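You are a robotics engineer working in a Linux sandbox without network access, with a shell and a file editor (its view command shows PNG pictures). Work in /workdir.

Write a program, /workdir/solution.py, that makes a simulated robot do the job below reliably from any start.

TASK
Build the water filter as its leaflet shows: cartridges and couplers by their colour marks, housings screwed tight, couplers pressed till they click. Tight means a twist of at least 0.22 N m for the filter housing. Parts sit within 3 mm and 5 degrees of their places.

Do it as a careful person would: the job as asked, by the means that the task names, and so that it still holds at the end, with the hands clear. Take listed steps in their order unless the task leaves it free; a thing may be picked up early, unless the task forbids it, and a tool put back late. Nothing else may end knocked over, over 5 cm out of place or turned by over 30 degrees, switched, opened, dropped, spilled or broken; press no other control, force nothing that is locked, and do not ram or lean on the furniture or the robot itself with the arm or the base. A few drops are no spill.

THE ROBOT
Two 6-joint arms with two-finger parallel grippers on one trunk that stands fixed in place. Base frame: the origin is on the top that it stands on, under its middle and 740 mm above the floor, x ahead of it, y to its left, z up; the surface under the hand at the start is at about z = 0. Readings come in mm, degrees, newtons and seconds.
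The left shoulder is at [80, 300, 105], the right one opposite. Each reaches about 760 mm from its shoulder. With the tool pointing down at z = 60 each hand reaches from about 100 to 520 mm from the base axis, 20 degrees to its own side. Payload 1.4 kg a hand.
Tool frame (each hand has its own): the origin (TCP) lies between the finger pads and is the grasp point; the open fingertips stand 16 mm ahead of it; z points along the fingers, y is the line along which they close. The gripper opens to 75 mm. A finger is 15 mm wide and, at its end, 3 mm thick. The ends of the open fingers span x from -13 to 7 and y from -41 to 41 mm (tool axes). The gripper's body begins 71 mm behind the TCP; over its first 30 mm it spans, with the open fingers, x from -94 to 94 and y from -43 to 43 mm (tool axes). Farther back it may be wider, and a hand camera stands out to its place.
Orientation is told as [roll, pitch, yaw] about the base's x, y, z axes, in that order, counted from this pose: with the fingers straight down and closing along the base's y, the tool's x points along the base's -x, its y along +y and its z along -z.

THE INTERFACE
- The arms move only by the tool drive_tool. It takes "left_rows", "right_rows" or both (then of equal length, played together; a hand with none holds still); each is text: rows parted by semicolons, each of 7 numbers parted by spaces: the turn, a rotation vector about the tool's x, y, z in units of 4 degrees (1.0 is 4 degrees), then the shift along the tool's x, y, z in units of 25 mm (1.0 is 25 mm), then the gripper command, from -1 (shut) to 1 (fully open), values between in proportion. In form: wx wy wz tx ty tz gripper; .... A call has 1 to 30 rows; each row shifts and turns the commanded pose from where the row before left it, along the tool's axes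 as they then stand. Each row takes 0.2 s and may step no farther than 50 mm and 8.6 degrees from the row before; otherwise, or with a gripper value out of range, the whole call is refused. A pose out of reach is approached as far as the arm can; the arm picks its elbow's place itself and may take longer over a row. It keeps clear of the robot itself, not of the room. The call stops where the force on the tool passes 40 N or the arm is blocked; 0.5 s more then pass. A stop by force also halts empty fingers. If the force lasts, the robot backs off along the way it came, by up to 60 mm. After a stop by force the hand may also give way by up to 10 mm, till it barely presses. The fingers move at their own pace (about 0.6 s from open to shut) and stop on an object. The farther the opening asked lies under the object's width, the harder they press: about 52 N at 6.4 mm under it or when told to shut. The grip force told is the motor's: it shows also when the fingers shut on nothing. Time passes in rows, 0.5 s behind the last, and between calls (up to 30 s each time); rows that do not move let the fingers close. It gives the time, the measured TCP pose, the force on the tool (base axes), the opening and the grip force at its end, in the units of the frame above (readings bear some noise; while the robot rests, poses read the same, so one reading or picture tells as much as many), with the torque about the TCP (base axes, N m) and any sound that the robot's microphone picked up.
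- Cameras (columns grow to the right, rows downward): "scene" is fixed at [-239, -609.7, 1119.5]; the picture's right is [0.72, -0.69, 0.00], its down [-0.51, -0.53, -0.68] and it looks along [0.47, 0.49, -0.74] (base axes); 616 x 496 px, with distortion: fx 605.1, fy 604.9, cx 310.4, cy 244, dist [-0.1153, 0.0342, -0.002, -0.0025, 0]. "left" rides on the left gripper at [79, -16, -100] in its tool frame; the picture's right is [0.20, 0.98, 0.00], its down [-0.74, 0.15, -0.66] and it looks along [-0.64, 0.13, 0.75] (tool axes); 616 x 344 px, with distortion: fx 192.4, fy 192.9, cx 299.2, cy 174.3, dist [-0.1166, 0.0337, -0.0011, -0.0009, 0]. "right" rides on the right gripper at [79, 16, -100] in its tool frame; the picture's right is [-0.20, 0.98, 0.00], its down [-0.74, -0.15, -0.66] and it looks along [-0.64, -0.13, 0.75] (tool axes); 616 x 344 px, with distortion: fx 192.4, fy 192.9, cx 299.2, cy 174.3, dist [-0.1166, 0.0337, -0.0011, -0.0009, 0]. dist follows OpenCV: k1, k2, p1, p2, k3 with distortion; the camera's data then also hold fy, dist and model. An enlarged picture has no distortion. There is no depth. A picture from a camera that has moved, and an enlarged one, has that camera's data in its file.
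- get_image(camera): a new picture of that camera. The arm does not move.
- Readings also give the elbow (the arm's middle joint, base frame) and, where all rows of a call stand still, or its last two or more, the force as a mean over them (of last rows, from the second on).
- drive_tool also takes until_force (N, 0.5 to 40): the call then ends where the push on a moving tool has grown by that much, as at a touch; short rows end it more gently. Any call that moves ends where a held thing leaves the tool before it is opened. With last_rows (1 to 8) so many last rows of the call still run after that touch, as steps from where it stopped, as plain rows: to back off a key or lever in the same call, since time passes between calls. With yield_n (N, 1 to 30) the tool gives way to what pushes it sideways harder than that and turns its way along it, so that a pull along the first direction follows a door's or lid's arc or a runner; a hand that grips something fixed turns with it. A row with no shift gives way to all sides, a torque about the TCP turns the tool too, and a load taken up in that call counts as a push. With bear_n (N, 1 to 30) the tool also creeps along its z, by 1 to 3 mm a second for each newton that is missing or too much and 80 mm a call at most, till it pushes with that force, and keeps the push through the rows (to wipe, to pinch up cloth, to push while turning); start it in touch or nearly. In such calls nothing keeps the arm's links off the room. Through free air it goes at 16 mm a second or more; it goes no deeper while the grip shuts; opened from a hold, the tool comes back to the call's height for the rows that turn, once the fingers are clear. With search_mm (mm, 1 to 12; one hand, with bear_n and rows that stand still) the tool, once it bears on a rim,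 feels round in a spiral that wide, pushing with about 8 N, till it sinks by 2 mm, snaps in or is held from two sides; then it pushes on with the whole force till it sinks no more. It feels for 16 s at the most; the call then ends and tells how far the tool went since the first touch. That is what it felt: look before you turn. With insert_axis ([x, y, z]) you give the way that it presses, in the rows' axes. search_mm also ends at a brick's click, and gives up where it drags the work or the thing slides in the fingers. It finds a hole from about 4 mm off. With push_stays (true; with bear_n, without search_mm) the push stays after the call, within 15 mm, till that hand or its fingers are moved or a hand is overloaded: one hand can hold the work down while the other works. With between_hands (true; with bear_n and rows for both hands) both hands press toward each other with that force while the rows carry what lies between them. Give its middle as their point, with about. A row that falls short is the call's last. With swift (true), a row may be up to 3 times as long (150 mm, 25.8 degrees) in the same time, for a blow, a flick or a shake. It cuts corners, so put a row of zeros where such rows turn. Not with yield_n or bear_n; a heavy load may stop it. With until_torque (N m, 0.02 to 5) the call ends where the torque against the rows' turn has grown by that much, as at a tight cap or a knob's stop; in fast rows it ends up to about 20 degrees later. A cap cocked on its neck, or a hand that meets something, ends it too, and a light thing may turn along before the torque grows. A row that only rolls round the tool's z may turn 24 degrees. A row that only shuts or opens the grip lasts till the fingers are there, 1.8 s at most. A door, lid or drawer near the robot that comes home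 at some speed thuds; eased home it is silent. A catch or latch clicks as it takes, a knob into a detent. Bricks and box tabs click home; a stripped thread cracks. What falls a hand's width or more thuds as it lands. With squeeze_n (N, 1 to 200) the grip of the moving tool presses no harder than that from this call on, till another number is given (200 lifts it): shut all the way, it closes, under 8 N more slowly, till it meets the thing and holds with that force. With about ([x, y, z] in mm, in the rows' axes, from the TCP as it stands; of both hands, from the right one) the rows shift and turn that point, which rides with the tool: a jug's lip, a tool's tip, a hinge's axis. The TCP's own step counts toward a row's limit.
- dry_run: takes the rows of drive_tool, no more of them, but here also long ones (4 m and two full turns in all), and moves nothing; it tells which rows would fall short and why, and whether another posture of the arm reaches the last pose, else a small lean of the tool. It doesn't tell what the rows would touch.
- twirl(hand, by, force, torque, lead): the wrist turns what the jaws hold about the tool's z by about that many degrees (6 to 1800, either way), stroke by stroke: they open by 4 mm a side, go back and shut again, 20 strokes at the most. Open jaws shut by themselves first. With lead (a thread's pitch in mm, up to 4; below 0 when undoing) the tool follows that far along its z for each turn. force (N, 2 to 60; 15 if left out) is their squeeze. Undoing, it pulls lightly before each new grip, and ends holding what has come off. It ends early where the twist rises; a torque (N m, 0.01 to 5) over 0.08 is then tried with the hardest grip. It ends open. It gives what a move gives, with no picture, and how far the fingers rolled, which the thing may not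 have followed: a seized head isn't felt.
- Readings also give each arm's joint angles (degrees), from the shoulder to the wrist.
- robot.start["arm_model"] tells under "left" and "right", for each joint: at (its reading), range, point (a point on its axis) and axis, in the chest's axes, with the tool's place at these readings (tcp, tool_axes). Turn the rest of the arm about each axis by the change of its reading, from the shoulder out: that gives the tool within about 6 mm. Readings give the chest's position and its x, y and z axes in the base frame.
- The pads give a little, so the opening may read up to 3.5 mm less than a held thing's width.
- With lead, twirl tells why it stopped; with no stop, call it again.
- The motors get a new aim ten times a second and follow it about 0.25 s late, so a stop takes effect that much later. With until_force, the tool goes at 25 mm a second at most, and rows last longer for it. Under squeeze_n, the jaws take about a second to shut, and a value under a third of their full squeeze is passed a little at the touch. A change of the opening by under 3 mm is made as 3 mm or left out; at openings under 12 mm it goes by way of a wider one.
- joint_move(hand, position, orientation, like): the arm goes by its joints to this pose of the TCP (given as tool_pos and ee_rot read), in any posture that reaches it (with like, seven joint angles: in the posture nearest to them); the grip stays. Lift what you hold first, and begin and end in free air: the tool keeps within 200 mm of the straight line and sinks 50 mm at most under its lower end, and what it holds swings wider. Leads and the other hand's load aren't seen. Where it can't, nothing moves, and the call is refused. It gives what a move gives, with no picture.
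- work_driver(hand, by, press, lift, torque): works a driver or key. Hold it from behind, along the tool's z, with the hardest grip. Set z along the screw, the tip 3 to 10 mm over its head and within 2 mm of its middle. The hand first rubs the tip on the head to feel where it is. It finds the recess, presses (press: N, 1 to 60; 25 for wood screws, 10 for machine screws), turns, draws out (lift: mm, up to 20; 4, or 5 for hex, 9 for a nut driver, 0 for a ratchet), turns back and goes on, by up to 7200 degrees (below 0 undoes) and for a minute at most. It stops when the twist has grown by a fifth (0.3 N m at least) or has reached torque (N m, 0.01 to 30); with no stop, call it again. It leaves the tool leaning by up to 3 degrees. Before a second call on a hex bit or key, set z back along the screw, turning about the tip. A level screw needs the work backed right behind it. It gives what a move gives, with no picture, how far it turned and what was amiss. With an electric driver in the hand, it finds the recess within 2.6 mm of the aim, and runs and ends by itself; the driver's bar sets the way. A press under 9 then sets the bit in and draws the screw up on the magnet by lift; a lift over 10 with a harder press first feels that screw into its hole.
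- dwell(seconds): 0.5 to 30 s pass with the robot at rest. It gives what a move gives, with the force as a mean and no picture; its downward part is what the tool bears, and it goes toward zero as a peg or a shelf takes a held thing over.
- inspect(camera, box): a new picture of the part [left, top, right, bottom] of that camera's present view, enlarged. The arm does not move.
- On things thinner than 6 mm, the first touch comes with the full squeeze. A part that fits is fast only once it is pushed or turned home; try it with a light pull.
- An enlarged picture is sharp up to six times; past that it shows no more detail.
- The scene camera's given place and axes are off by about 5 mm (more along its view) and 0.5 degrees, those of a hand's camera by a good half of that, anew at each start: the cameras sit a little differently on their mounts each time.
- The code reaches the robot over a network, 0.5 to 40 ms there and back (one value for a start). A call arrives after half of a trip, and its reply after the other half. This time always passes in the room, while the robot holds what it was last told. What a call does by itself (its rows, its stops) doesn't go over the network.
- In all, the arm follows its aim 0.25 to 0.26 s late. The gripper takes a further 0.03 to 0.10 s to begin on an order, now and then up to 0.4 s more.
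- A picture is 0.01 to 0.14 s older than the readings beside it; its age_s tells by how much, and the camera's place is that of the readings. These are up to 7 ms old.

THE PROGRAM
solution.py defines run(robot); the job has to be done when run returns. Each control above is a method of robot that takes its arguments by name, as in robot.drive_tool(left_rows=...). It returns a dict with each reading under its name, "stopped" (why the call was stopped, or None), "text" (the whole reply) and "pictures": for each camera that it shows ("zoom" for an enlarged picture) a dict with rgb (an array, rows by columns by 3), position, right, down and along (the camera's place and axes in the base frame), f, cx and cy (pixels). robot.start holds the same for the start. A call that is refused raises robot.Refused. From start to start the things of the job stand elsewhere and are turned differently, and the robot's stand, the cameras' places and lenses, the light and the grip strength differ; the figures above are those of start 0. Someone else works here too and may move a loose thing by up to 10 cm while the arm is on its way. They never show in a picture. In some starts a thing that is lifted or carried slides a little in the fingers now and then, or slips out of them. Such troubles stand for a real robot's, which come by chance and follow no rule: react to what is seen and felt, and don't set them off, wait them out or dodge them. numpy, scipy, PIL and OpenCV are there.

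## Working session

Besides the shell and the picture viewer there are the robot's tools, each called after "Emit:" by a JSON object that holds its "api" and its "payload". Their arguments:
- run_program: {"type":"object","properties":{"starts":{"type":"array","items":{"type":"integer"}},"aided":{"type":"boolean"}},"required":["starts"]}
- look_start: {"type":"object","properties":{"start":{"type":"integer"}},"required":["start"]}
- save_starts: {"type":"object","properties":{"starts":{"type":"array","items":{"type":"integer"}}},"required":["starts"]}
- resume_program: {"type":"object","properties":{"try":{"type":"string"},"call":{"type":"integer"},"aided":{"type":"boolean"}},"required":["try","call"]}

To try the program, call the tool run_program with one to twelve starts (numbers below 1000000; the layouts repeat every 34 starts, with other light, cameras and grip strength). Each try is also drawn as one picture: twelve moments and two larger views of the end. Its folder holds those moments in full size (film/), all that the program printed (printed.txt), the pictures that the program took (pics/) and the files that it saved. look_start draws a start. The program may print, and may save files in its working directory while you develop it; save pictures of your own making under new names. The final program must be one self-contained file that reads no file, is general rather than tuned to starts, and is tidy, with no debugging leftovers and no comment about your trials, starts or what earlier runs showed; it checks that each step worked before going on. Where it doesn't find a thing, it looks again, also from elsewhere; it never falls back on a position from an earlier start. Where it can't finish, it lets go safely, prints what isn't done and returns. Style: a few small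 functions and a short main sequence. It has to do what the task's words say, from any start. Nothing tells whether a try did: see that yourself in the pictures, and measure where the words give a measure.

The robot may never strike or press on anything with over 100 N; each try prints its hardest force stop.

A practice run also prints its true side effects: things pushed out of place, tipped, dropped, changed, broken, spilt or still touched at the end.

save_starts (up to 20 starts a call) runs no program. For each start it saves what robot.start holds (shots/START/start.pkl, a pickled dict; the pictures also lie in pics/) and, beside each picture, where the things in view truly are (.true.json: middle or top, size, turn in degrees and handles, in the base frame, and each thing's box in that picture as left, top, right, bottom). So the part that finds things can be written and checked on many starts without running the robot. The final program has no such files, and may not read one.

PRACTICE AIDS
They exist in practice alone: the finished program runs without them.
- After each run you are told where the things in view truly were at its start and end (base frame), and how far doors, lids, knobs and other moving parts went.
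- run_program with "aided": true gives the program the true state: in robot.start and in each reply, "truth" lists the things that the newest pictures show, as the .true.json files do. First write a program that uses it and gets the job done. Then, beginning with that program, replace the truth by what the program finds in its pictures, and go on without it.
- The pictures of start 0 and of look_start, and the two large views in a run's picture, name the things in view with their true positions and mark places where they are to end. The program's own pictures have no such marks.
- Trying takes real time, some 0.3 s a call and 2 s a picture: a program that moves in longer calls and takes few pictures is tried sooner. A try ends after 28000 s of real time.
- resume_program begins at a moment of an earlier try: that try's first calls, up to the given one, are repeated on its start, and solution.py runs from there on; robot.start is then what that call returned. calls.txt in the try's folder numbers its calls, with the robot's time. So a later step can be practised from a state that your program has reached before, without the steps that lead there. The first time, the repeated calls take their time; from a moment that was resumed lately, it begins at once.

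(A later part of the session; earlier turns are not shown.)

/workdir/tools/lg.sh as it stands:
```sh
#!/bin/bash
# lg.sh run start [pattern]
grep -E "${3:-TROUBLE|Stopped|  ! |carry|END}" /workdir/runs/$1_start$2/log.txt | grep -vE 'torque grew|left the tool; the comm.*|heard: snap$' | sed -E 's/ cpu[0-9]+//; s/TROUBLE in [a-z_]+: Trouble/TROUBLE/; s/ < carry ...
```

```bash
cd /workdir; for s in 4 8 11; do echo == $s; W=150 tools/lg.sh 049 $s 'TROUBLE|Stopped|  ! |carry.*(hous|coup)|END|screw' | tail -22; done; for s in 9 14 15 18 19 20 22 24 25; do echo == $s; W=150 tools/lg.sh 049 $s 'TROUBLE|Stopped|  ! |tuck'; done
```

```text
== 4
[1656s] carry white housing at [441 -302 38.] up=False right h93 tilt 78.74860935817212 cost 8.0 -> table [485 -380 9.] up=True
[1740s] carry white housing at [487 -380 74.] up=True right h68 tilt 26.983236948257858 cost 3.2 seat
[1867s] screw 
 relax screw t=1891.1 p [440.1 -120.8 174.6] F [-4.6, -7.2, -4.4] M [0.1, 0.22, 0.17] open 36.9 26.6 lead [0.42 1.49 -1.35 1.29 1.55 2.27]
 relax screw t=1907.8 p [440.8 -121.3 173.3] F [-6.7, -7.9, -4.4] M [0.07, 0.03, 0.13] open 37.1 26.3 lead [0.39 1.6 -1.77 1.74 1.11 1.91]
 relax screw t=1924.6 p [440.6 -121.2 172.7] F [-5.8, -7.8, 0.5] M [0.01, 0.17, 0.12] open 37.1 25.7 lead [0.45 1.36 -1.24 1.2 1.38 2.18]
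 relax screw t=1940.0 p [439.9 -120.5 171.8] F [-5.4, -7.4, -0.4] M [0.1, 0.27, 0.15] open 36.9 24.7 lead [0.28 1.46 -1.41 1.16 1.17 1.38]
 relax screw t=1957.4 p [440.3 -120.7 170.7] F [-5.8, -7.7, -0.2] M [0.08, 0.01, 0.15] open 37.1 25.3 lead [0.38 1.44 -1.42 1.29 1.35 1.8 ]
 relax screw t=1973.5 p [440.2 -120.7 170.2] F [-6.7, -8.3, -1.0] M [0.06, 0.05, 0.15] open 36.9 26.0 lead [0.31 1.37 -1.25 1.12 1.21 1.92]
 relax screw t=1989.6 p [440.2 -121.5 169.7] F [5.8, 6.9, 6.2] M [-0.07, 0.23, -0.38] open 37.1 26.0 lead [0 0 0 0 0 0.]
 relax screw t=2001.0 p [443.6 -127.4 170.2] F [11.8, -2.2, 4.8] M [0.3, 0.46, 0.58] open 36.7 40.2 lead [0.59 -1.68 1.04 -1.07 2.24 0.79]
 screw turned 731
[2110s] TROUBLE no blue coupler can be found and brought to its place < cheapest < install
[2131s] TROUBLE no blue coupler can be found and brought to its place < cheapest < install
[2131s] TROUBLE no blue coupler can be found and brought to its place < cheapest < install
[2131s] TROUBLE no blue coupler can be found and brought to its place < cheapest < install
[2131s] TROUBLE no blue coupler can be found and brought to its place < cheapest < install
[2131s] TROUBLE no blue coupler can be found and brought to its place < cheapest < install
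[2131s] TROUBLE no blue coupler can be found and brought to its place < cheapest < install
[2131s] TROUBLE no blue coupler can be found and brought to its place < cheapest < install
Stopped: no blue coupler can be found and brought to its place Not done: blue coupler, red coupler
[2131s] END [[0.8, 10.1, 0.0], [15.6, 0.0, 0.0], [0.0, 0.0, 15.0]]
== 8
[309s] TROUBLE the black ring lies elsewhere < approach < pick
[367s] TROUBLE the black ring lies elsewhere < approach < pick
[431s] TROUBLE the black ring lies elsewhere < approach < pick
[495s] TROUBLE the black ring lies elsewhere < approach < pick
[555s] TROUBLE the black ring lies elsewhere < approach < pick
[615s] TROUBLE the black ring lies elsewhere < approach < pick
[676s] TROUBLE the black ring lies elsewhere < approach < pick
[738s] TROUBLE the black ring lies elsewhere < approach < pick
Stopped: the black ring lies elsewhere Not done: black ring, black ring, black ring, black cartridge, white cartridge, orange cartridge, white housing
[760s] END [[0.9, 10.6, 0.0], [13.9, 0.0, 0.0], [0.0, 0.0, 14.6]]
== 11
 screw turned 1158
[1210s] TROUBLE the housing does not get tight < screw < screw
[1232s] screw 
 screw turned 1158
[1254s] TROUBLE the white housing is no longer in its place < approach < screw < screw
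[1273s] screw 
 screw turned 1158
[1294s] TROUBLE the white housing is no longer in its place < approach < screw < screw
[1313s] screw 
 screw turned 1158
[1334s] TROUBLE the white housing is no longer in its place < approach < screw < screw
[1352s] screw 
 screw turned 1158
[1373s] TROUBLE the white housing is no longer in its place < approach < screw < screw
[1392s] screw 
 screw turned 1158
[1413s] TROUBLE the white housing is no longer in its place < approach < screw < screw
[1431s] screw 
 screw turned 1158
[1452s] TROUBLE the white housing is no longer in its place < approach < screw < screw
Stopped: the white housing is no longer in its place Not done: white housing, white housing, white housing, blue coupler, red coupler
[1471s] END [[0.5, 12.2, 0.0], [13.7, 0.0, 0.0], [0.0, 0.0, 16.8]]
== 9
[1408s] TROUBLE the white housing is not seen in the hand < see_held < see_held < pick
 ! short right q [16.35 7.69 110.56 43.06 94.92 14.52] aim-q [0.42 5.8 3.85 -8.93 -1.08 -0.73] goal [16.87 14.31 114.43 33.99 93.67 13.86] 12
== 14
[1501s] TROUBLE the white housing is no longer in its place < approach < pick
== 15
== 18
[736s] TROUBLE the white housing is no longer in its place < approach < screw < screw
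[772s] TROUBLE the white housing is no longer in its place < approach < screw < screw
[809s] TROUBLE the white housing is no longer in its place < approach < screw < screw
 ! left 1663.9 aim-q [7.45 5.5 6.83 -16.53 -2.43 7.64] F [-3.0, -0.7, 3.1] left hand out of reach, approached as far as the arm can: row 1 (row 1: the
 ! short left q [-110.35 -25.34 148.45 65.94 53.4 59.7 ] aim-q [7.45 5.5 6.83 -16.53 -2.43 7.64] goal [-102.79 -20.07 155.23 49.86 51.03 67.16] 8
[1665s] TROUBLE the left arm was stopped: it fell short < check < settle < settle < approach < pick
 ! left 1714.7 aim-q [3.56 2.98 4.06 -8.47 -1.01 3.99] F [-3.8, -0.5, 2.9] left hand out of reach, approached as far as the arm can: row 3 (row 3: the
 ! short left q [-99.92 -27.12 148.71 60 58.17 72.9 ] aim-q [3.56 2.98 4.06 -8.47 -1.01 3.99] goal [-96.12 -24.14 152.78 52.02 57.09 76.69] 7
[1716s] TROUBLE the left arm was stopped: it fell short < check < settle < settle < approach < pick
 ! left 1768.4 aim-q [2.37 2.71 5.49 -9.05 -1.83 3.22] F [-0.7, 2.2, 0.5] left hand out of reach, approached as far as the arm can: row 1 (row 1: the 
 ! short left q [-93.34 -24.46 149.22 55.44 61.74 80.78] aim-q [2.37 2.71 5.49 -9.05 -1.83 3.22] goal [-91.03 -21.63 154.66 46.52 59.93 83.76] 5
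[1769s] TROUBLE the left arm was stopped: it fell short < check < settle < settle < approach < pick
 ! left 1819.0 aim-q [0.85 1.83 2.33 -3.97 -1.67 0.97] F [-3.1, 0.0, 3.9] left hand out of reach, approached as far as the arm can: row 5 (row 5: the 
== 19
== 20
[1290s] TROUBLE the white housing lies elsewhere < approach < pick
== 22
[1170s] TROUBLE the housing does not get tight < screw < screw
[1295s] TROUBLE the housing does not get tight < screw < screw
== 24
[1030s] TROUBLE the white housing is no longer in its place < approach < pick
== 25
[342s] TROUBLE the black ring is not seen in the hand < see_held < see_held < pick
[468s] TROUBLE the black ring is not seen in the hand < see_held < see_held < pick
[1560s] TROUBLE the white housing is no longer in its place < approach < screw < screw
 ! short left q [20.74 -3.76 146.88 45.31 54.9 111.75] aim-q [1.43 2.45 2.5 -5.18 -1.61 -0.02] goal [22.14 -1.24 149.43 40.05 53.22 111.56] 5
[1743s] TROUBLE the left arm was stopped: it fell short < check < settle < settle < approach < pick
```

```bash
cd /workdir && grep -n -E "ring" runs/049_start8/log.txt | head -16 | cut -c1-150; grep -E "carry.*hous|screw|sits" runs/049_start11/log.txt | head -24 | cut -c1-150; grep -n -m3 -A4 "carry black ring" runs/049_start8/log.txt | grep f[0-9] | head -3
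```

```text
7:  f5 black ring n1 s0.82 at [249.1 203.2  22.3] moved [ 0.7 36.2 -0.2] lean 0.3
8:  f6 black ring n1 s0.78 at [251.6 118.9  21.6] moved [ 1.3 36.8 -0.9] lean 0.3
9:  f7 black ring n1 s0.80 at [252.1  32.5  23.1] moved [-0.2 35.4  0.6] lean 0.2
59:[272s cpu44] install black ring x=0 setbacks=0 state s01 at 271.9
60:  f51 black ring n1 s0.79 at [250.7 205.5  20.4] moved [ 1.6  2.3 -2. ] lean 0.4
61:  f52 black ring n1 s0.73 at [252.7 120.2  20.3] moved [ 1.2  1.3 -1.3] lean 0.4
62:  f53 black ring n1 s0.73 at [254.4  34.7  20.7] moved [ 2.3  2.2 -2.4] lean 0.4
77:[272s cpu61] carry black ring at [260. 217.  10.] up=True left h16 tilt 0.0 cost 10.2 seat
78:  f67 black ring n1 s0.85 at [248.4 205.1  21.5] moved [-11.2 -11.7  11. ] lean 0.2
79:[309s] TROUBLE in carry: Trouble the black ring lies elsewhere < approach < pick < carry
86:[328s cpu62] install black ring x=0 setbacks=1 state s02 at 328.4
87:  f70 black ring n1 s0.80 at [250.6 205.2  20.7] moved [ 2.2  0.1 -0.9] lean 0.4
102:[328s cpu79] carry black ring at [262. 130.  10.] up=True left h16 tilt 0.45430105709618385 cost 10.8 seat
103:  f84 black ring n1 s0.39 at [250.7 123.5  14.1] moved [-10.9  -6.4   3.6] lean 1.0
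104:  f85 black ring n1 s0.82 at [249.8 119.5  21.9] moved [-11.7 -10.5  11.4] lean 0.4
105:[367s] TROUBLE in carry: Trouble the black ring lies elsewhere < approach < pick < carry
[311s cpu47] carry white housing at [ 359. -314.   38.] up=False right h91 tilt 100.0 cost 7.3 -> table [ 320. -365.   29.] up=False
    sits black ring True
    sits black ring True
    sits black ring True
    sits black cartridge True
    sits white cartridge True
    sits orange cartridge True
[841s cpu81] carry white housing at [ 318. -195.   73.] up=True left h68 tilt 40.0 cost 2.3 seat
    sits white housing True
[940s cpu89] screw 
    screw turned 0
[946s] TROUBLE in screw: Trouble the white housing is no longer in its place < approach < screw < screw
    sits white housing True
[964s cpu92] screw 
   relax screw t=1003.3 p [468.   65.2 175.5] F [-11.0, 1.3, 0.2] M [0.04, 0.04, 0.14] open 37.0 24.4 lead [-0.38  1.3  -0.97  1.04 -0.95 -1.67]
   relax screw t=1017.6 p [467.7  65.3 175. ] F [-10.0, 0.4, -3.3] M [0.12, 0.09, 0.11] open 37.0 22.6 lead [-0.33  1.77 -1.79  1.91 -0.86 -2.29]
   relax screw t=1031.4 p [467.7  65.5 175.5] F [-9.4, 1.1, 0.2] M [0.24, 0.2, 0.15] open 37.0 23.6 lead [-0.37  1.77 -1.46  1.69 -1.16 -2.87]
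   relax screw t=1044.6 p [467.7  66.  173.5] F [-10.6, 1.1, -0.9] M [0.19, 0.05, 0.13] open 37.0 24.6 lead [-0.39  1.42 -1.    1.01 -1.32 -2.33]
   relax screw t=1059.1 p [467.4  66.6 166.2] F [-11.1, 0.6, -0.1] M [0.16, -0.18, 0.12] open 55.4 22.3 lead [-0.73  1.45 -2.03  1.49 -2.49 -1.69]
   relax screw t=1078.5 p [467.7  67.4 164.9] F [-12.1, 1.6, 0.4] M [0.15, -0.52, 0.17] open 55.6 22.2 lead [-0.74  1.22 -1.63  0.98 -2.79 -1.5 ]
   relax screw t=1094.4 p [467.5  67.7 165.5] F [-11.9, 0.3, -0.4] M [0.19, -0.18, 0.16] open 55.6 21.8 lead [-0.7   1.38 -1.74  0.9  -2.74 -1.4 ]
   relax screw t=1114.5 p [467.4  68.4 166. ] F [-11.3, 1.2, 0.1] M [0.2, -0.24, 0.11] open 55.4 22.3 lead [-0.57  1.4  -1.52  0.62 -2.58 -1.48]
   relax screw t=1134.2 p [467.6  69.  165.4] F [-10.6, 1.0, -0.3] M [0.15, -0.18, 0.14] open 55.6 26.7 lead [-0.45  1.53 -1.6   0.68 -2.46 -1.61]
   relax screw t=1154.2 p [467.9  69.1 164.9] F [-11.1, 1.6, -0.7] M [0.13, -0.24, 0.14] open 55.6 22.2 lead [-0.32  1.08 -1.02 -0.01 -2.01 -0.69]
78-  f67 black ring n1 s0.85 at [248.4 205.1  21.5] moved [-11.2 -11.7  11. ] lean 0.2
103-  f84 black ring n1 s0.39 at [250.7 123.5  14.1] moved [-10.9  -6.4   3.6] lean 1.0
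104-  f85 black ring n1 s0.82 at [249.8 119.5  21.9] moved [-11.7 -10.5  11.4] lean 0.4
```

```bash
cd /workdir && ls && wc -l src/*.py
```

```text
dev
old
pics
runs
shots
solution.py
src
src_old1
src_old2
src_old3
start0
tools
  236 src/1_geometry.py
   85 src/2_things.py
  211 src/3_vision.py
  336 src/4_arm.py
  293 src/5_bench.py
  217 src/6_plan.py
  248 src/7_moves.py
  127 src/8_job.py
 1753 total
```

```bash
cd /workdir && cat src/1_geometry.py src/2_things.py
```

```text
"""Builds the water filter: seal rings, cartridges, housings, couplers.

Things are found by fitting the outlines of simple solids to the pictures. The
arms are calibrated against the filter base, and every grasp and insertion is
aimed from a close look of the hand's own camera. Units: mm, degrees, N.
"""
import collections
import contextlib
import itertools
import re

import cv2
import numpy as np
from numpy.linalg import inv, norm
from scipy.optimize import least_squares
from scipy.spatial import ConvexHull
from scipy.spatial.distance import cdist
from scipy.spatial.transform import Rotation


class Trouble(Exception):
    """A step did not work out."""


# ---------------------------------------------------------------- geometry

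def pose(axes, origin=(0, 0, 0)):
    T = np.eye(4)
    T[:3, :3], T[:3, 3] = axes, origin
    return T


def shift(x=0, y=0, z=0):
    return pose(np.eye(3), (x, y, z))


def turn(x=0, y=0, z=0):
    return pose(Rotation.from_rotvec((x, y, z), degrees=True).as_matrix())


def twist(v):
    return shift(*v[:3]) @ turn(*v[3:])


def around(point, motion):
    return shift(*point) @ motion @ shift(*np.negative(point))


def apply(T, points):
    return np.asarray(points, float) @ T[:3, :3].T + T[:3, 3]


def unit(v):
    return v / np.maximum(norm(v, axis=-1, keepdims=True), 1e-9)


def gap(A, B):
    """Shift and rotation vector from pose A to pose B."""
    rotation = Rotation.from_matrix(B[:3, :3] @ A[:3, :3].T)
    return np.r_[B[:3, 3] - A[:3, 3], rotation.as_rotvec(degrees=True)]


def line(A, B, steps):
    """Poses from just after A to B."""
    return [around(A[:3, 3], twist(gap(A, B) * t)) @ A for t in np.arange(1, steps + 1) / steps]


def lean(A, B):
    """Angle between the z axes of two poses."""
    return np.degrees(np.arccos(np.clip(A[:3, 2] @ B[:3, 2], -1, 1)))


def aligned(T, like):
    """The pose T, turned about its z axis to be as near as can be to another."""
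    return T @ turn(z=heading(inv(T) @ like))


def heading(T):
    return np.degrees(np.arctan2(T[1, 0], T[0, 0]))


def circle(count):
    angle = np.arange(count) * 2 * np.pi / count
    return np.c_[np.cos(angle), np.sin(angle), 0 * angle]


def spaced(a, b, spacing):
    count = int(np.clip(norm(b - a) / spacing, 1, 150))
    return a + np.outer((np.arange(count) + 0.5) / count, b - a)


class Tube:
    """A cylinder along z, solid or hollow."""

    def __init__(self, z0, z1, outer, colour=None, inner=0, x=0, y=0):
        self.z0, self.z1, self.outer, self.inner, self.colour = z0, z1, outer, inner, colour
        self.at = np.array([x, y, 0.0])
        self.points = np.vstack([self.at + outer * circle(12) + (0, 0, z) for z in (z0, z1)])

    def silhouette(self, eye, spacing):
        """Rows of point, tangent and outward direction."""
        eye, rows = eye - self.at, []
        for radius, side in [(self.outer, 1), (self.inner, -1)][:1 + (self.inner > 0)]:
            out = circle(int(np.clip(2 * np.pi * radius / spacing, 10, 150)))
            for z, up in ((self.z0, -1), (self.z1, 1)):
                u = out[(side * (out @ eye - radius) > 0) != ((eye[2] - z) * up > 0)]
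                rows.append(np.c_[self.at + radius * u + (0, 0, z), -u[:, 1], u[:, 0], u[:, 2], side * u + (0, 0, up)])
        for side in (-1, 1) if norm(eye[:2]) > self.outer else ():
            angle = np.arctan2(eye[1], eye[0]) + side * np.arccos(self.outer / norm(eye[:2]))
            u = np.array([np.cos(angle), np.sin(angle), 0])
            foot = self.at + self.outer * u
            points = spaced(foot + (0, 0, self.z0), foot + (0, 0, self.z1), spacing)
            rows.append(np.c_[points, np.tile([0, 0, 1, *u], (len(points), 1))])
        return np.vstack(rows)

    def hides(self, points, eye, slack=0.3):
        p, d = points - self.at, eye - points + 1e-9
        ends = (self.z0 + slack - p[:, 2]) / d[:, 2], (self.z1 - slack - p[:, 2]) / d[:, 2]
        first, last = np.maximum(np.minimum(*ends), 0), np.minimum(np.maximum(*ends), 1)
        nearest = np.clip(-(p * d)[:, :2].sum(1) / (d * d)[:, :2].sum(1), first, last)
        a, b, c = (np.hypot(p[:, 0] + t * d[:, 0], p[:, 1] + t * d[:, 1]) for t in (nearest, first, last))
        return (first < last) & (a < self.outer - slack) & (np.maximum(b, c) > self.inner + slack)

    def distance(self, points):
        x, y, z = (points - self.at).T
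        side, end = np.hypot(x, y) - self.outer, np.maximum(self.z0 - z, z - self.z1)
        return np.where((side > 0) & (end > 0), np.hypot(side, end), np.maximum(side, end))


class Glass(Tube):
    """A clear cylinder; only its sides show."""

    def silhouette(self, eye, spacing):
        rows = super().silhouette(eye, spacing)
        return rows[rows[:, 5] > 0.9]

    def hides(self, points, eye):
        return np.zeros(len(points), bool)


class Hull:
    """A convex solid."""

    def __init__(self, points, colour=None):
        hull = ConvexHull(points)
        self.points, self.colour, self.facets = hull.points, colour, hull.equations
        self.planes = np.unique(hull.equations.round(5), axis=0)
        self.edges = np.array([(i, j, *np.delete(hull.simplices[i], k))
                               for (i, k), j in np.ndenumerate(hull.neighbors) if i < j])

    def silhouette(self, eye, spacing):
        front, rows = self.facets @ np.r_[eye, 1] > 0, [np.zeros((0, 9))]
        for i, j, a, b in self.edges[front[self.edges[:, 0]] != front[self.edges[:, 1]]]:
            a, b = self.points[[a, b]]
            points = spaced(a, b, spacing)
            out = self.facets[i, :3] + self.facets[j, :3]
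            rows.append(np.c_[points, np.tile([*unit(b - a), *out], (len(points), 1))])
        return np.vstack(rows)

    def hides(self, points, eye, slack=0.3):
        rate = (eye - points) @ self.planes[:, :3].T + 1e-9
        t = -(points @ self.planes[:, :3].T + self.planes[:, 3] + slack) / rate
        return np.where(rate < 0, t, 0).max(1).clip(0) < np.where(rate > 0, t, 1).min(1).clip(None, 1)

    def distance(self, points):
        return (points @ self.planes[:, :3].T + self.planes[:, 3]).max(1)


class Balls:
    """A cluster of balls, given as rows of x, y, z and radius."""

    def __init__(self, balls):
        self.centres, self.radii, self.colour = balls[:, :3], balls[:, 3], None
        self.points = np.vstack([self.centres + side * balls[:, 3:] for side in (-1, 1)])

    def hides(self, points, eye):
        ways, offsets = unit(points - eye), self.centres - eye
        along = np.minimum(ways @ offsets.T, norm(points - eye, axis=1)[:, None])
        return ((offsets ** 2).sum(1) - 2 * along * (ways @ offsets.T) + along ** 2 < self.radii ** 2).any(1)

    def distance(self, points):
        return (cdist(points, self.centres) - self.radii).min(1)


def box(xs, ys, zs, colour=None, bevel=0):
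    corners = np.array(list(itertools.product(xs, ys, zs)), float)
    inward = np.sign(corners.mean(0) - corners) * bevel
    return Hull(np.vstack([corners + inward * keep for keep in 1 - np.eye(3)]) if bevel else corners, colour)


class Thing:
    """A rigid group of solids, with its pose once it is known."""

    spread = (30, 30, 1.5, 0.5, 0.5, 6)      # how far a fit may shift and turn it

    def __init__(self, name, solids, T=None):
        self.name, self.solids, self.T = name, solids, T
        self.points = np.vstack([s.points for s in solids])
        self.middle = (self.points.min(0) + self.points.max(0)) / 2
        self.size = norm(self.points - self.middle, axis=1).max()

    def at(self, T):
        """A copy in another pose."""
        other = object.__new__(type(self))
        other.__dict__.update(self.__dict__, T=T)
        return other

    @property
    def centre(self):
        return apply(self.T, self.middle)

    @property
    def cloud(self):
        return apply(self.T, self.points)

    @property
    def bounds(self):
        return self.cloud.min(0) - 1, self.cloud.max(0) + 1

    def distance(self, points):
        local = apply(inv(self.T), points)
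        return np.min([s.distance(local) for s in self.solids], axis=0)

    def hides(self, points, eye, colour=None):
        """Which lines from the points to the eye cross a solid (of that colour)?"""
        hidden = np.zeros(len(points), bool)
        near = norm(np.cross(unit(points - eye), self.centre - eye), axis=1) < self.size * 1.05
        if near.any():
            back = inv(self.T)
            local, eye = apply(back, points[near]), apply(back, eye)
            for solid in self.solids:
                if colour in (None, solid.colour):
                    hidden[near] |= solid.hides(local, eye)
        return hidden


# -------------------------------------------------------------- the things

BOARD_TOP = 9
REST_TOP = 21
BASE_TOP = 40.5
NECKS = (0, -85, 85)                        # along the base
NIPPLES = {'blue': -148, 'red': 148}
RESTS = (-85, 0, 85)                        # of the rings, along the board
CARTRIDGES = ('white', 'black', 'orange')
KINDS = ('ring', 'cartridge', 'housing', 'coupler')        # in the order of the leaflet


class Part(Thing):
    """A loose round part; z runs from its lower end up its axis."""

    def __init__(self, kind, colour, solids):
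        super().__init__(f'{colour} {kind}', solids)
        self.kind, self.colour = kind, colour
        self.radius, self.length = self.points[:, 0].max(), self.points[:, 2].max()
        self.balls = np.array([(*s.outer * 0.8 * way[:2], z, s.outer * 0.25 + 1) for s in solids for way in circle(8)
                               for z in np.linspace(s.z0, s.z1, int((s.z1 - s.z0) / 25) + 2)[:-1]]
                              + [(0, 0, self.length - 3, 8)])
        self.lost = True        # its place is not known, or no longer
        self.seat = None        # its pose on the base, once it sits there
        self.fast = False       # it is caught by its thread or its catch
        self.turned = 0         # how far it has been screwed down

    @property
    def upright(self):
        return self.T[2, 2] > 0.9

    @property
    def spread(self):
        return (30, 30, 3, 0.5, 0.5, 1) if self.upright else (30, 30, 3, 4, 4, 15)


def make_parts():
    rings = [Part('ring', 'black', [Tube(0.2, 2.8, 28.5, 'black', 25)]) for _ in NECKS]
    cartridges = [Part('cartridge', c, [Tube(0, 5.5, 19, c), Tube(5.5, 89.5, 18.5, c), Tube(89.5, 95, 19, c)])
                  for c in CARTRIDGES]
    housings = [Part('housing', 'white', [Tube(0, 14, 28.4, 'white', 24.9), Glass(14, 98, 28, 'any'),
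                                          Tube(98, 104, 28.6, 'white'), Tube(104, 110, 22.3, 'white'),
                                          Tube(110, 127.8, 18.6, 'white')]) for _ in NECKS]
    couplers = [Part('coupler', c, [Tube(0, 22, 12.3, c), Tube(22, 32, 11, 'grey'), Tube(35.4, 52.8, 5.3, 'brass')])
                for c in NIPPLES]
    return rings + cartridges + housings + couplers


def make_base():
    """x runs from the blue nipple to the red one; z = 0 is the top face."""
    solids = [box((-168, 168), (-48, 48), (-27, 0), 'steel', 3)]
    for x in NECKS:
        solids += [Tube(0, 11.7, 24.3, 'white', 21, x), Tube(0, 18.5, 5.45, 'white', 0, x),
                   box((x - 22, x + 22), (-44, -34), (0, 0.2), 'mark')]
    for colour, x in NIPPLES.items():
        solids += [Tube(0, 3.7, 13, colour, 0, x), Tube(3.7, 22.7, 5.75, 'brass', 0, x)]
    return Thing('base', solids)


def make_board():
    """x runs along the board, y away from the robot."""
    corners = [(x * (410 - inset), y * (168 - inset), z) for x in (-1, 1) for y in (-1, 1)
               for z, inset in ((0, 3), (BOARD_TOP, 0))]       # the foot is lost in shadow
    return Thing('board', [Hull(corners, 'wood')])


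def make_fittings():
    """The mat, the ring rests and the pegs, in the board's axes."""
    solids = [box((-176, 176), (-32, 82), (BOARD_TOP, 11))]
    solids += [box((x - 32, x + 32), (-117, -93), (BOARD_TOP, 23)) for x in RESTS]
    solids += [Tube(BOARD_TOP, 24, 5.5, None, 0, x, y) for x, y in ((-255, 10), (-255, -90), (-310, 110))]
    return Thing('fittings', solids)


def make_leaflet():
    """It stands like a tent; its front edge lies along x."""
    return Thing('leaflet', [Hull([(x, y, z) for x in (-210, 210) for y, z in ((0, 0), (145.5, 263.5), (190, 0))], 'white')])


def make_stand():
    """The robot's trunk and the feet of its arms."""
    return Thing('stand', [Tube(0, 140, 72), Tube(140, 700, 60, None, 0, -35, 0)]
                 + [Tube(0, 150, 70, None, 0, 60, y) for y in (-300, 300)], np.eye(4))
```

```bash
cd /workdir && cat src/3_vision.py
```

```text
# ------------------------------------------------------------------ vision

WOOD = np.array([170.0, 140.0, 96.0])
HUES = {'white': ((.345, .335, .32), .06), 'grey': ((.34, .33, .33), .05), 'wood': ((.42, .345, .235), .065),
        'orange': ((.59, .35, .06), .14), 'brass': ((.55, .385, .065), .14), 'red': ((.72, .15, .13), .22),
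        'blue': ((.10, .28, .62), .16), 'steel': ((.25, .335, .415), .08)}
SHADES = {'black': (65, 1.2, 25), 'dark': (115, 2.5, 45)}
PLAIN = {'any': 0.6, 'white': 0.6, 'grey': 0.4, 'black': 0.3}       # what an edge counts without its colour


def soft_step(x):
    return 0.5 + 0.5 * np.tanh(x)


def likeness(colour, rgb):
    """How much pixels look like a colour, from 0 to 1."""
    if colour == 'any':
        return np.zeros(rgb.shape[:-1], np.float32)
    if colour == 'mark':
        return 1 - likeness('steel', rgb)
    bright = rgb.mean(-1)
    if colour in SHADES:
        level, purity, softness = SHADES[colour]
        return soft_step((level - bright - purity * np.ptp(rgb, axis=-1)) / softness)
    hue, tolerance = HUES[colour]
    off = norm(rgb / (3 * bright[..., None] + 1) - np.float32(hue), axis=-1)
    level = np.clip((bright - 45) / 170, 0, 1) if colour == 'white' else soft_step((bright - 35) / 12)
    return soft_step((tolerance - off) / (0.4 * tolerance)) * level


def colour_gain(rgb):
    """Factors that bring the board in a picture to its usual colour."""
    pixels = rgb.reshape(-1, 3).astype(np.float32)
    r, g, b = np.log(pixels + 6).T
    wooden = (r - b > 0.35) & (r - b < 0.9) & (r - g > 0.05) & (g - b > 0.2) & (pixels[:, 0] > 70)
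    return WOOD / np.median(pixels[wooden], axis=0) if wooden.mean() > 0.02 else np.ones(3)


def camera_pose(picture):
    axes = np.c_[picture['right'], picture['down'], picture['along']]
    return pose(Rotation.from_matrix(axes).as_matrix(), picture['position'])


class View:
    """A picture without distortion, its camera's pose, and what stands in front."""

    def __init__(self, rgb, f, centre, T, screens=()):
        self.rgb, self.f, self.middle, self.T, self.screens = rgb, f, np.array(centre), T, list(screens)
        self.eye, self.maps = T[:3, 3], {}

    def project(self, points):
        local = (points - self.eye) @ self.T[:3, :3]
        return local[..., :2] / np.maximum(local[..., 2:], 1) * self.f + self.middle

    def ray(self, pixel):
        return self.T[:3, :3] @ np.r_[(pixel - self.middle) / self.f, 1]

    def shows(self, pixels, border=3):
        return ((pixels > border) & (pixels < np.array(self.rgb.shape[1::-1]) - 1 - border)).all(-1)

    def scale(self, point):
        """mm per pixel at a point."""
        return max((point - self.eye) @ self.T[:3, 2], 30) / self.f

    def within(self, T):
        """The same view, told in the axes of a pose."""
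        return View(self.rgb, self.f, self.middle, inv(T) @ self.T, [s.at(inv(T) @ s.T) for s in self.screens])

    def shrunk(self, factor):
        if factor > 0.9:
            return self
        rgb = cv2.resize(self.rgb, None, fx=factor, fy=factor, interpolation=cv2.INTER_AREA)
        return View(rgb, self.f * factor, (self.middle + 0.5) * factor - 0.5, self.T, self.screens)

    def edge_maps(self, colour):
        """For 16 outward directions, how well each pixel suits an outline of that colour."""
        if colour not in self.maps:
            like = cv2.GaussianBlur(likeness(colour, self.rgb), (0, 0), 0.7)
            dy, dx = np.gradient(like)
            size = np.hypot(dx, dy) + 1e-6
            maps = [np.maximum(-(dx * c + dy * s) / size, 0) ** 6 * size / (size + 0.05) for c, s, _ in circle(16)]
            self.maps[colour] = np.array([cv2.GaussianBlur(cv2.dilate(m.astype('f4'), np.ones((3, 3))), (0, 0), 0.8)
                                          for m in maps])
        return self.maps[colour]


def outline(view, thing, others=(), step=4):
    """The visible outline (points, pixels, outward normals, colours), and how many points are hidden."""
    eye = apply(inv(thing.T), view.eye)
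    solids = [s for s in thing.solids if s.colour]
    rows = [s.silhouette(eye, step * norm(eye - s.points.mean(0)) / view.f) for s in solids]
    colours = np.repeat([s.colour for s in solids], [len(r) for r in rows])
    rows, axes = np.vstack(rows), thing.T[:3, :3].T
    points, along, out = apply(thing.T, rows[:, :3]), rows[:, 3:6] @ axes, rows[:, 6:] @ axes
    out = unit(np.cross(along, points - view.eye)) * np.sign((np.cross(along, points - view.eye) * out).sum(1))[:, None]
    pixels = view.project(points)
    normals = unit(view.project(points + 0.01 * along) - pixels)[:, ::-1] * (1, -1)
    normals *= np.sign(((view.project(points + 0.01 * out) - pixels) * normals).sum(1))[:, None]
    own = ~thing.hides(points, view.eye)
    behind = view.eye + 4 * (points + out * max(0.8, 1.5 * view.scale(thing.centre)) - view.eye)
    for colour in set(colours):
        same = own & (colours == colour)
        own[same] = ~thing.hides(behind[same], view.eye, colour)
    keep = own & view.shows(pixels) & ((points - view.eye) @ view.T[:3, 2] > 20)
    for other in others:
        if other.name != 'board':
            keep[keep] = ~other.hides(points[keep], view.eye)
    return points[keep], pixels[keep], normals[keep], colours[keep], own.sum() - keep.sum()



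def match_edges(view, pixels, normals, colours, reach):
    """For each outline pixel: how far off the likeliest edge lies, and its strength."""
    steps = np.arange(-reach - 3, reach + 4)
    probe = pixels[:, None] + normals[:, None] * steps[:, None]
    across = normals[:, None, ::-1] * (1, -1)
    strips = np.array([cv2.remap(view.rgb, np.float32(probe + k * across), None, cv2.INTER_LINEAR,
                                 borderMode=cv2.BORDER_REPLICATE) for k in (-2, -1, 0, 1, 2)])
    rgb = strips.mean(0)
    slope, like = norm(np.gradient(rgb, axis=1), axis=2), np.zeros(rgb.shape[:2])
    askew = norm(strips[3:].mean(0) - strips[:2].mean(0), axis=2)[:, 3:-3] / 3
    for colour in set(colours):
        like[colours == colour] = likeness(colour, rgb[colours == colour])
    before, here, after = slope[:, 2:-4], slope[:, 3:-3], slope[:, 4:-2]
    inside, outside = like[:, 1:-5], like[:, 5:-1]
    suits = np.clip(3 * (inside - outside) / (inside + 0.2), [[PLAIN.get(colour, 0)] for colour in colours], 1)
    strength = suits * here ** 2 / (here ** 2 + (3 * askew) ** 2 + 9) * (here >= np.maximum(before, after))
    best = np.arange(len(pixels)), (strength * np.exp(-0.5 * (steps[3:-3] / reach) ** 2)).argmax(1)
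    bend = before[best] - 2 * here[best] + after[best] - 1e-6
    return steps[3:-3][best[1]] + np.clip(0.5 * (before - after)[best] / bend, -0.5, 0.5), strength[best]



def full_marks(thing, colours, hidden):
    return np.where(colours == 'any', 0.3, 1).sum() + (0.1 if thing.name == 'base' else 0.4) * hidden


def fit(view, thing, spread, others=(), reaches=(6, 4, 3, 2, 2), pixel=0.45):
    """Refines a thing's pose within a spread (x, y, z, three turns); gives it and a score from 0 to 1.

    The edges are looked for within so many pixels, each of at least so many mm."""
    x, centre, start, prior = np.zeros(6), thing.centre, thing.T, 1 / np.square(np.array(spread, float))
    view = view.shrunk(view.scale(centre) / pixel)
    for reach in reaches:
        points, pixels, normals, colours, hidden = outline(view, thing, [*others, *view.screens])
        if len(points) < 12:
            return thing, 0
        offsets, strength = match_edges(view, pixels, normals, colours, reach)
        local = apply(inv(thing.T), points)
        for _ in range(3):
            points = apply(thing.T, local)
            now = view.project(points)
            errors = ((now - pixels) * normals).sum(1) - offsets
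            depth = (points - view.eye) @ view.T[:3, 2]
            slope = np.c_[normals * view.f, -((now - view.middle) * normals).sum(1)] / depth[:, None] @ view.T[:3, :3].T
            J = np.c_[slope, np.radians(np.cross(points - thing.centre, slope))]
            weights = strength / (1 + (2 * errors / reach) ** 2) ** 2
            x -= np.linalg.solve(J.T * weights @ J + np.diag(prior), J.T @ (weights * errors) + prior * x)
            thing = thing.at(around(centre, twist(x)) @ start)
    return thing, (strength * np.exp(-0.5 * (errors / 1.2) ** 2)).sum() / (full_marks(thing, colours, hidden) + 15)


def slide(view, thing, reach, others=()):
    """Slides a thing by up to reach to where its outline suits best; gives the score and the thing."""
    _, pixels, normals, colours, hidden = outline(view, thing, others, max(2, thing.size / view.scale(thing.centre) / 14))
    if len(pixels) < 10:
        return 0, thing
    span = int(reach / view.scale(thing.centre)) + 1
    steps = np.arange(-span, span + 1)
    height, width = view.rgb.shape[:2]
    columns = np.clip(np.rint(pixels[:, :1]).astype(int) + steps, 0, width - 1)
    rows = np.clip(np.rint(pixels[:, 1:]).astype(int) + steps, 0, height - 1)
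    ways = np.rint(np.arctan2(normals[:, 1], normals[:, 0]) * 8 / np.pi).astype(int) % 16
    votes = sum(view.edge_maps(c)[w].take(r, 0).take(k, 1) for c, w, r, k in zip(colours, ways, rows, columns))
    row, column = np.unravel_index(votes.argmax(), votes.shape)
    ray = view.ray(view.project(thing.centre) + steps[[column, row]])
    stiff = ray * (1, 1, (reach / 10) ** 2)         # the longer the slide, the more level
    place = view.eye + ray * (stiff @ (thing.centre - view.eye)) / (stiff @ ray)
    return votes.max() / (full_marks(thing, colours, hidden) + 8), thing.at(shift(*place - thing.centre) @ thing.T)


def best_slides(view, guesses, reach, others=(), pixel=2.0):
    coarse = view.shrunk(np.median([view.scale(g.centre) for g in guesses]) / pixel)
    return sorted((slide(coarse, g, reach, others) for g in guesses), key=lambda found: -found[0])


def search(view, guesses, reach, others=(), tries=4, spread=None):
    """The best fit that starts from any of the guesses; gives the thing and its score."""
    pixel = np.clip(guesses[0].size / 35, 0.9, 2.5)
    starts = best_slides(view, guesses, reach, [*others, *view.screens] if len(guesses) < 10 else (), pixel)[:tries]
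    fits = []
    for _, thing in starts:
        free = spread or thing.spread
        fits.append(fit(view, fit(view, thing, free, others, (7, 5, 4, 3), pixel / 1.5)[0], free, others))
    return max(fits, key=lambda found: found[1])


def along_sight(T, eye, rise):
    """A pose that looks the same from the eye, but lies higher."""
    ray = T[:3, 3] - eye
    return shift(*ray * rise / ray[2]) @ T


def standing(part, x, y, floor):
    return part.at(shift(x, y, floor))


def lying(part, x, y, floor, angle):
    return part.at(shift(x, y, floor + part.radius) @ turn(z=angle) @ turn(y=90) @ shift(z=-part.length / 2))
```

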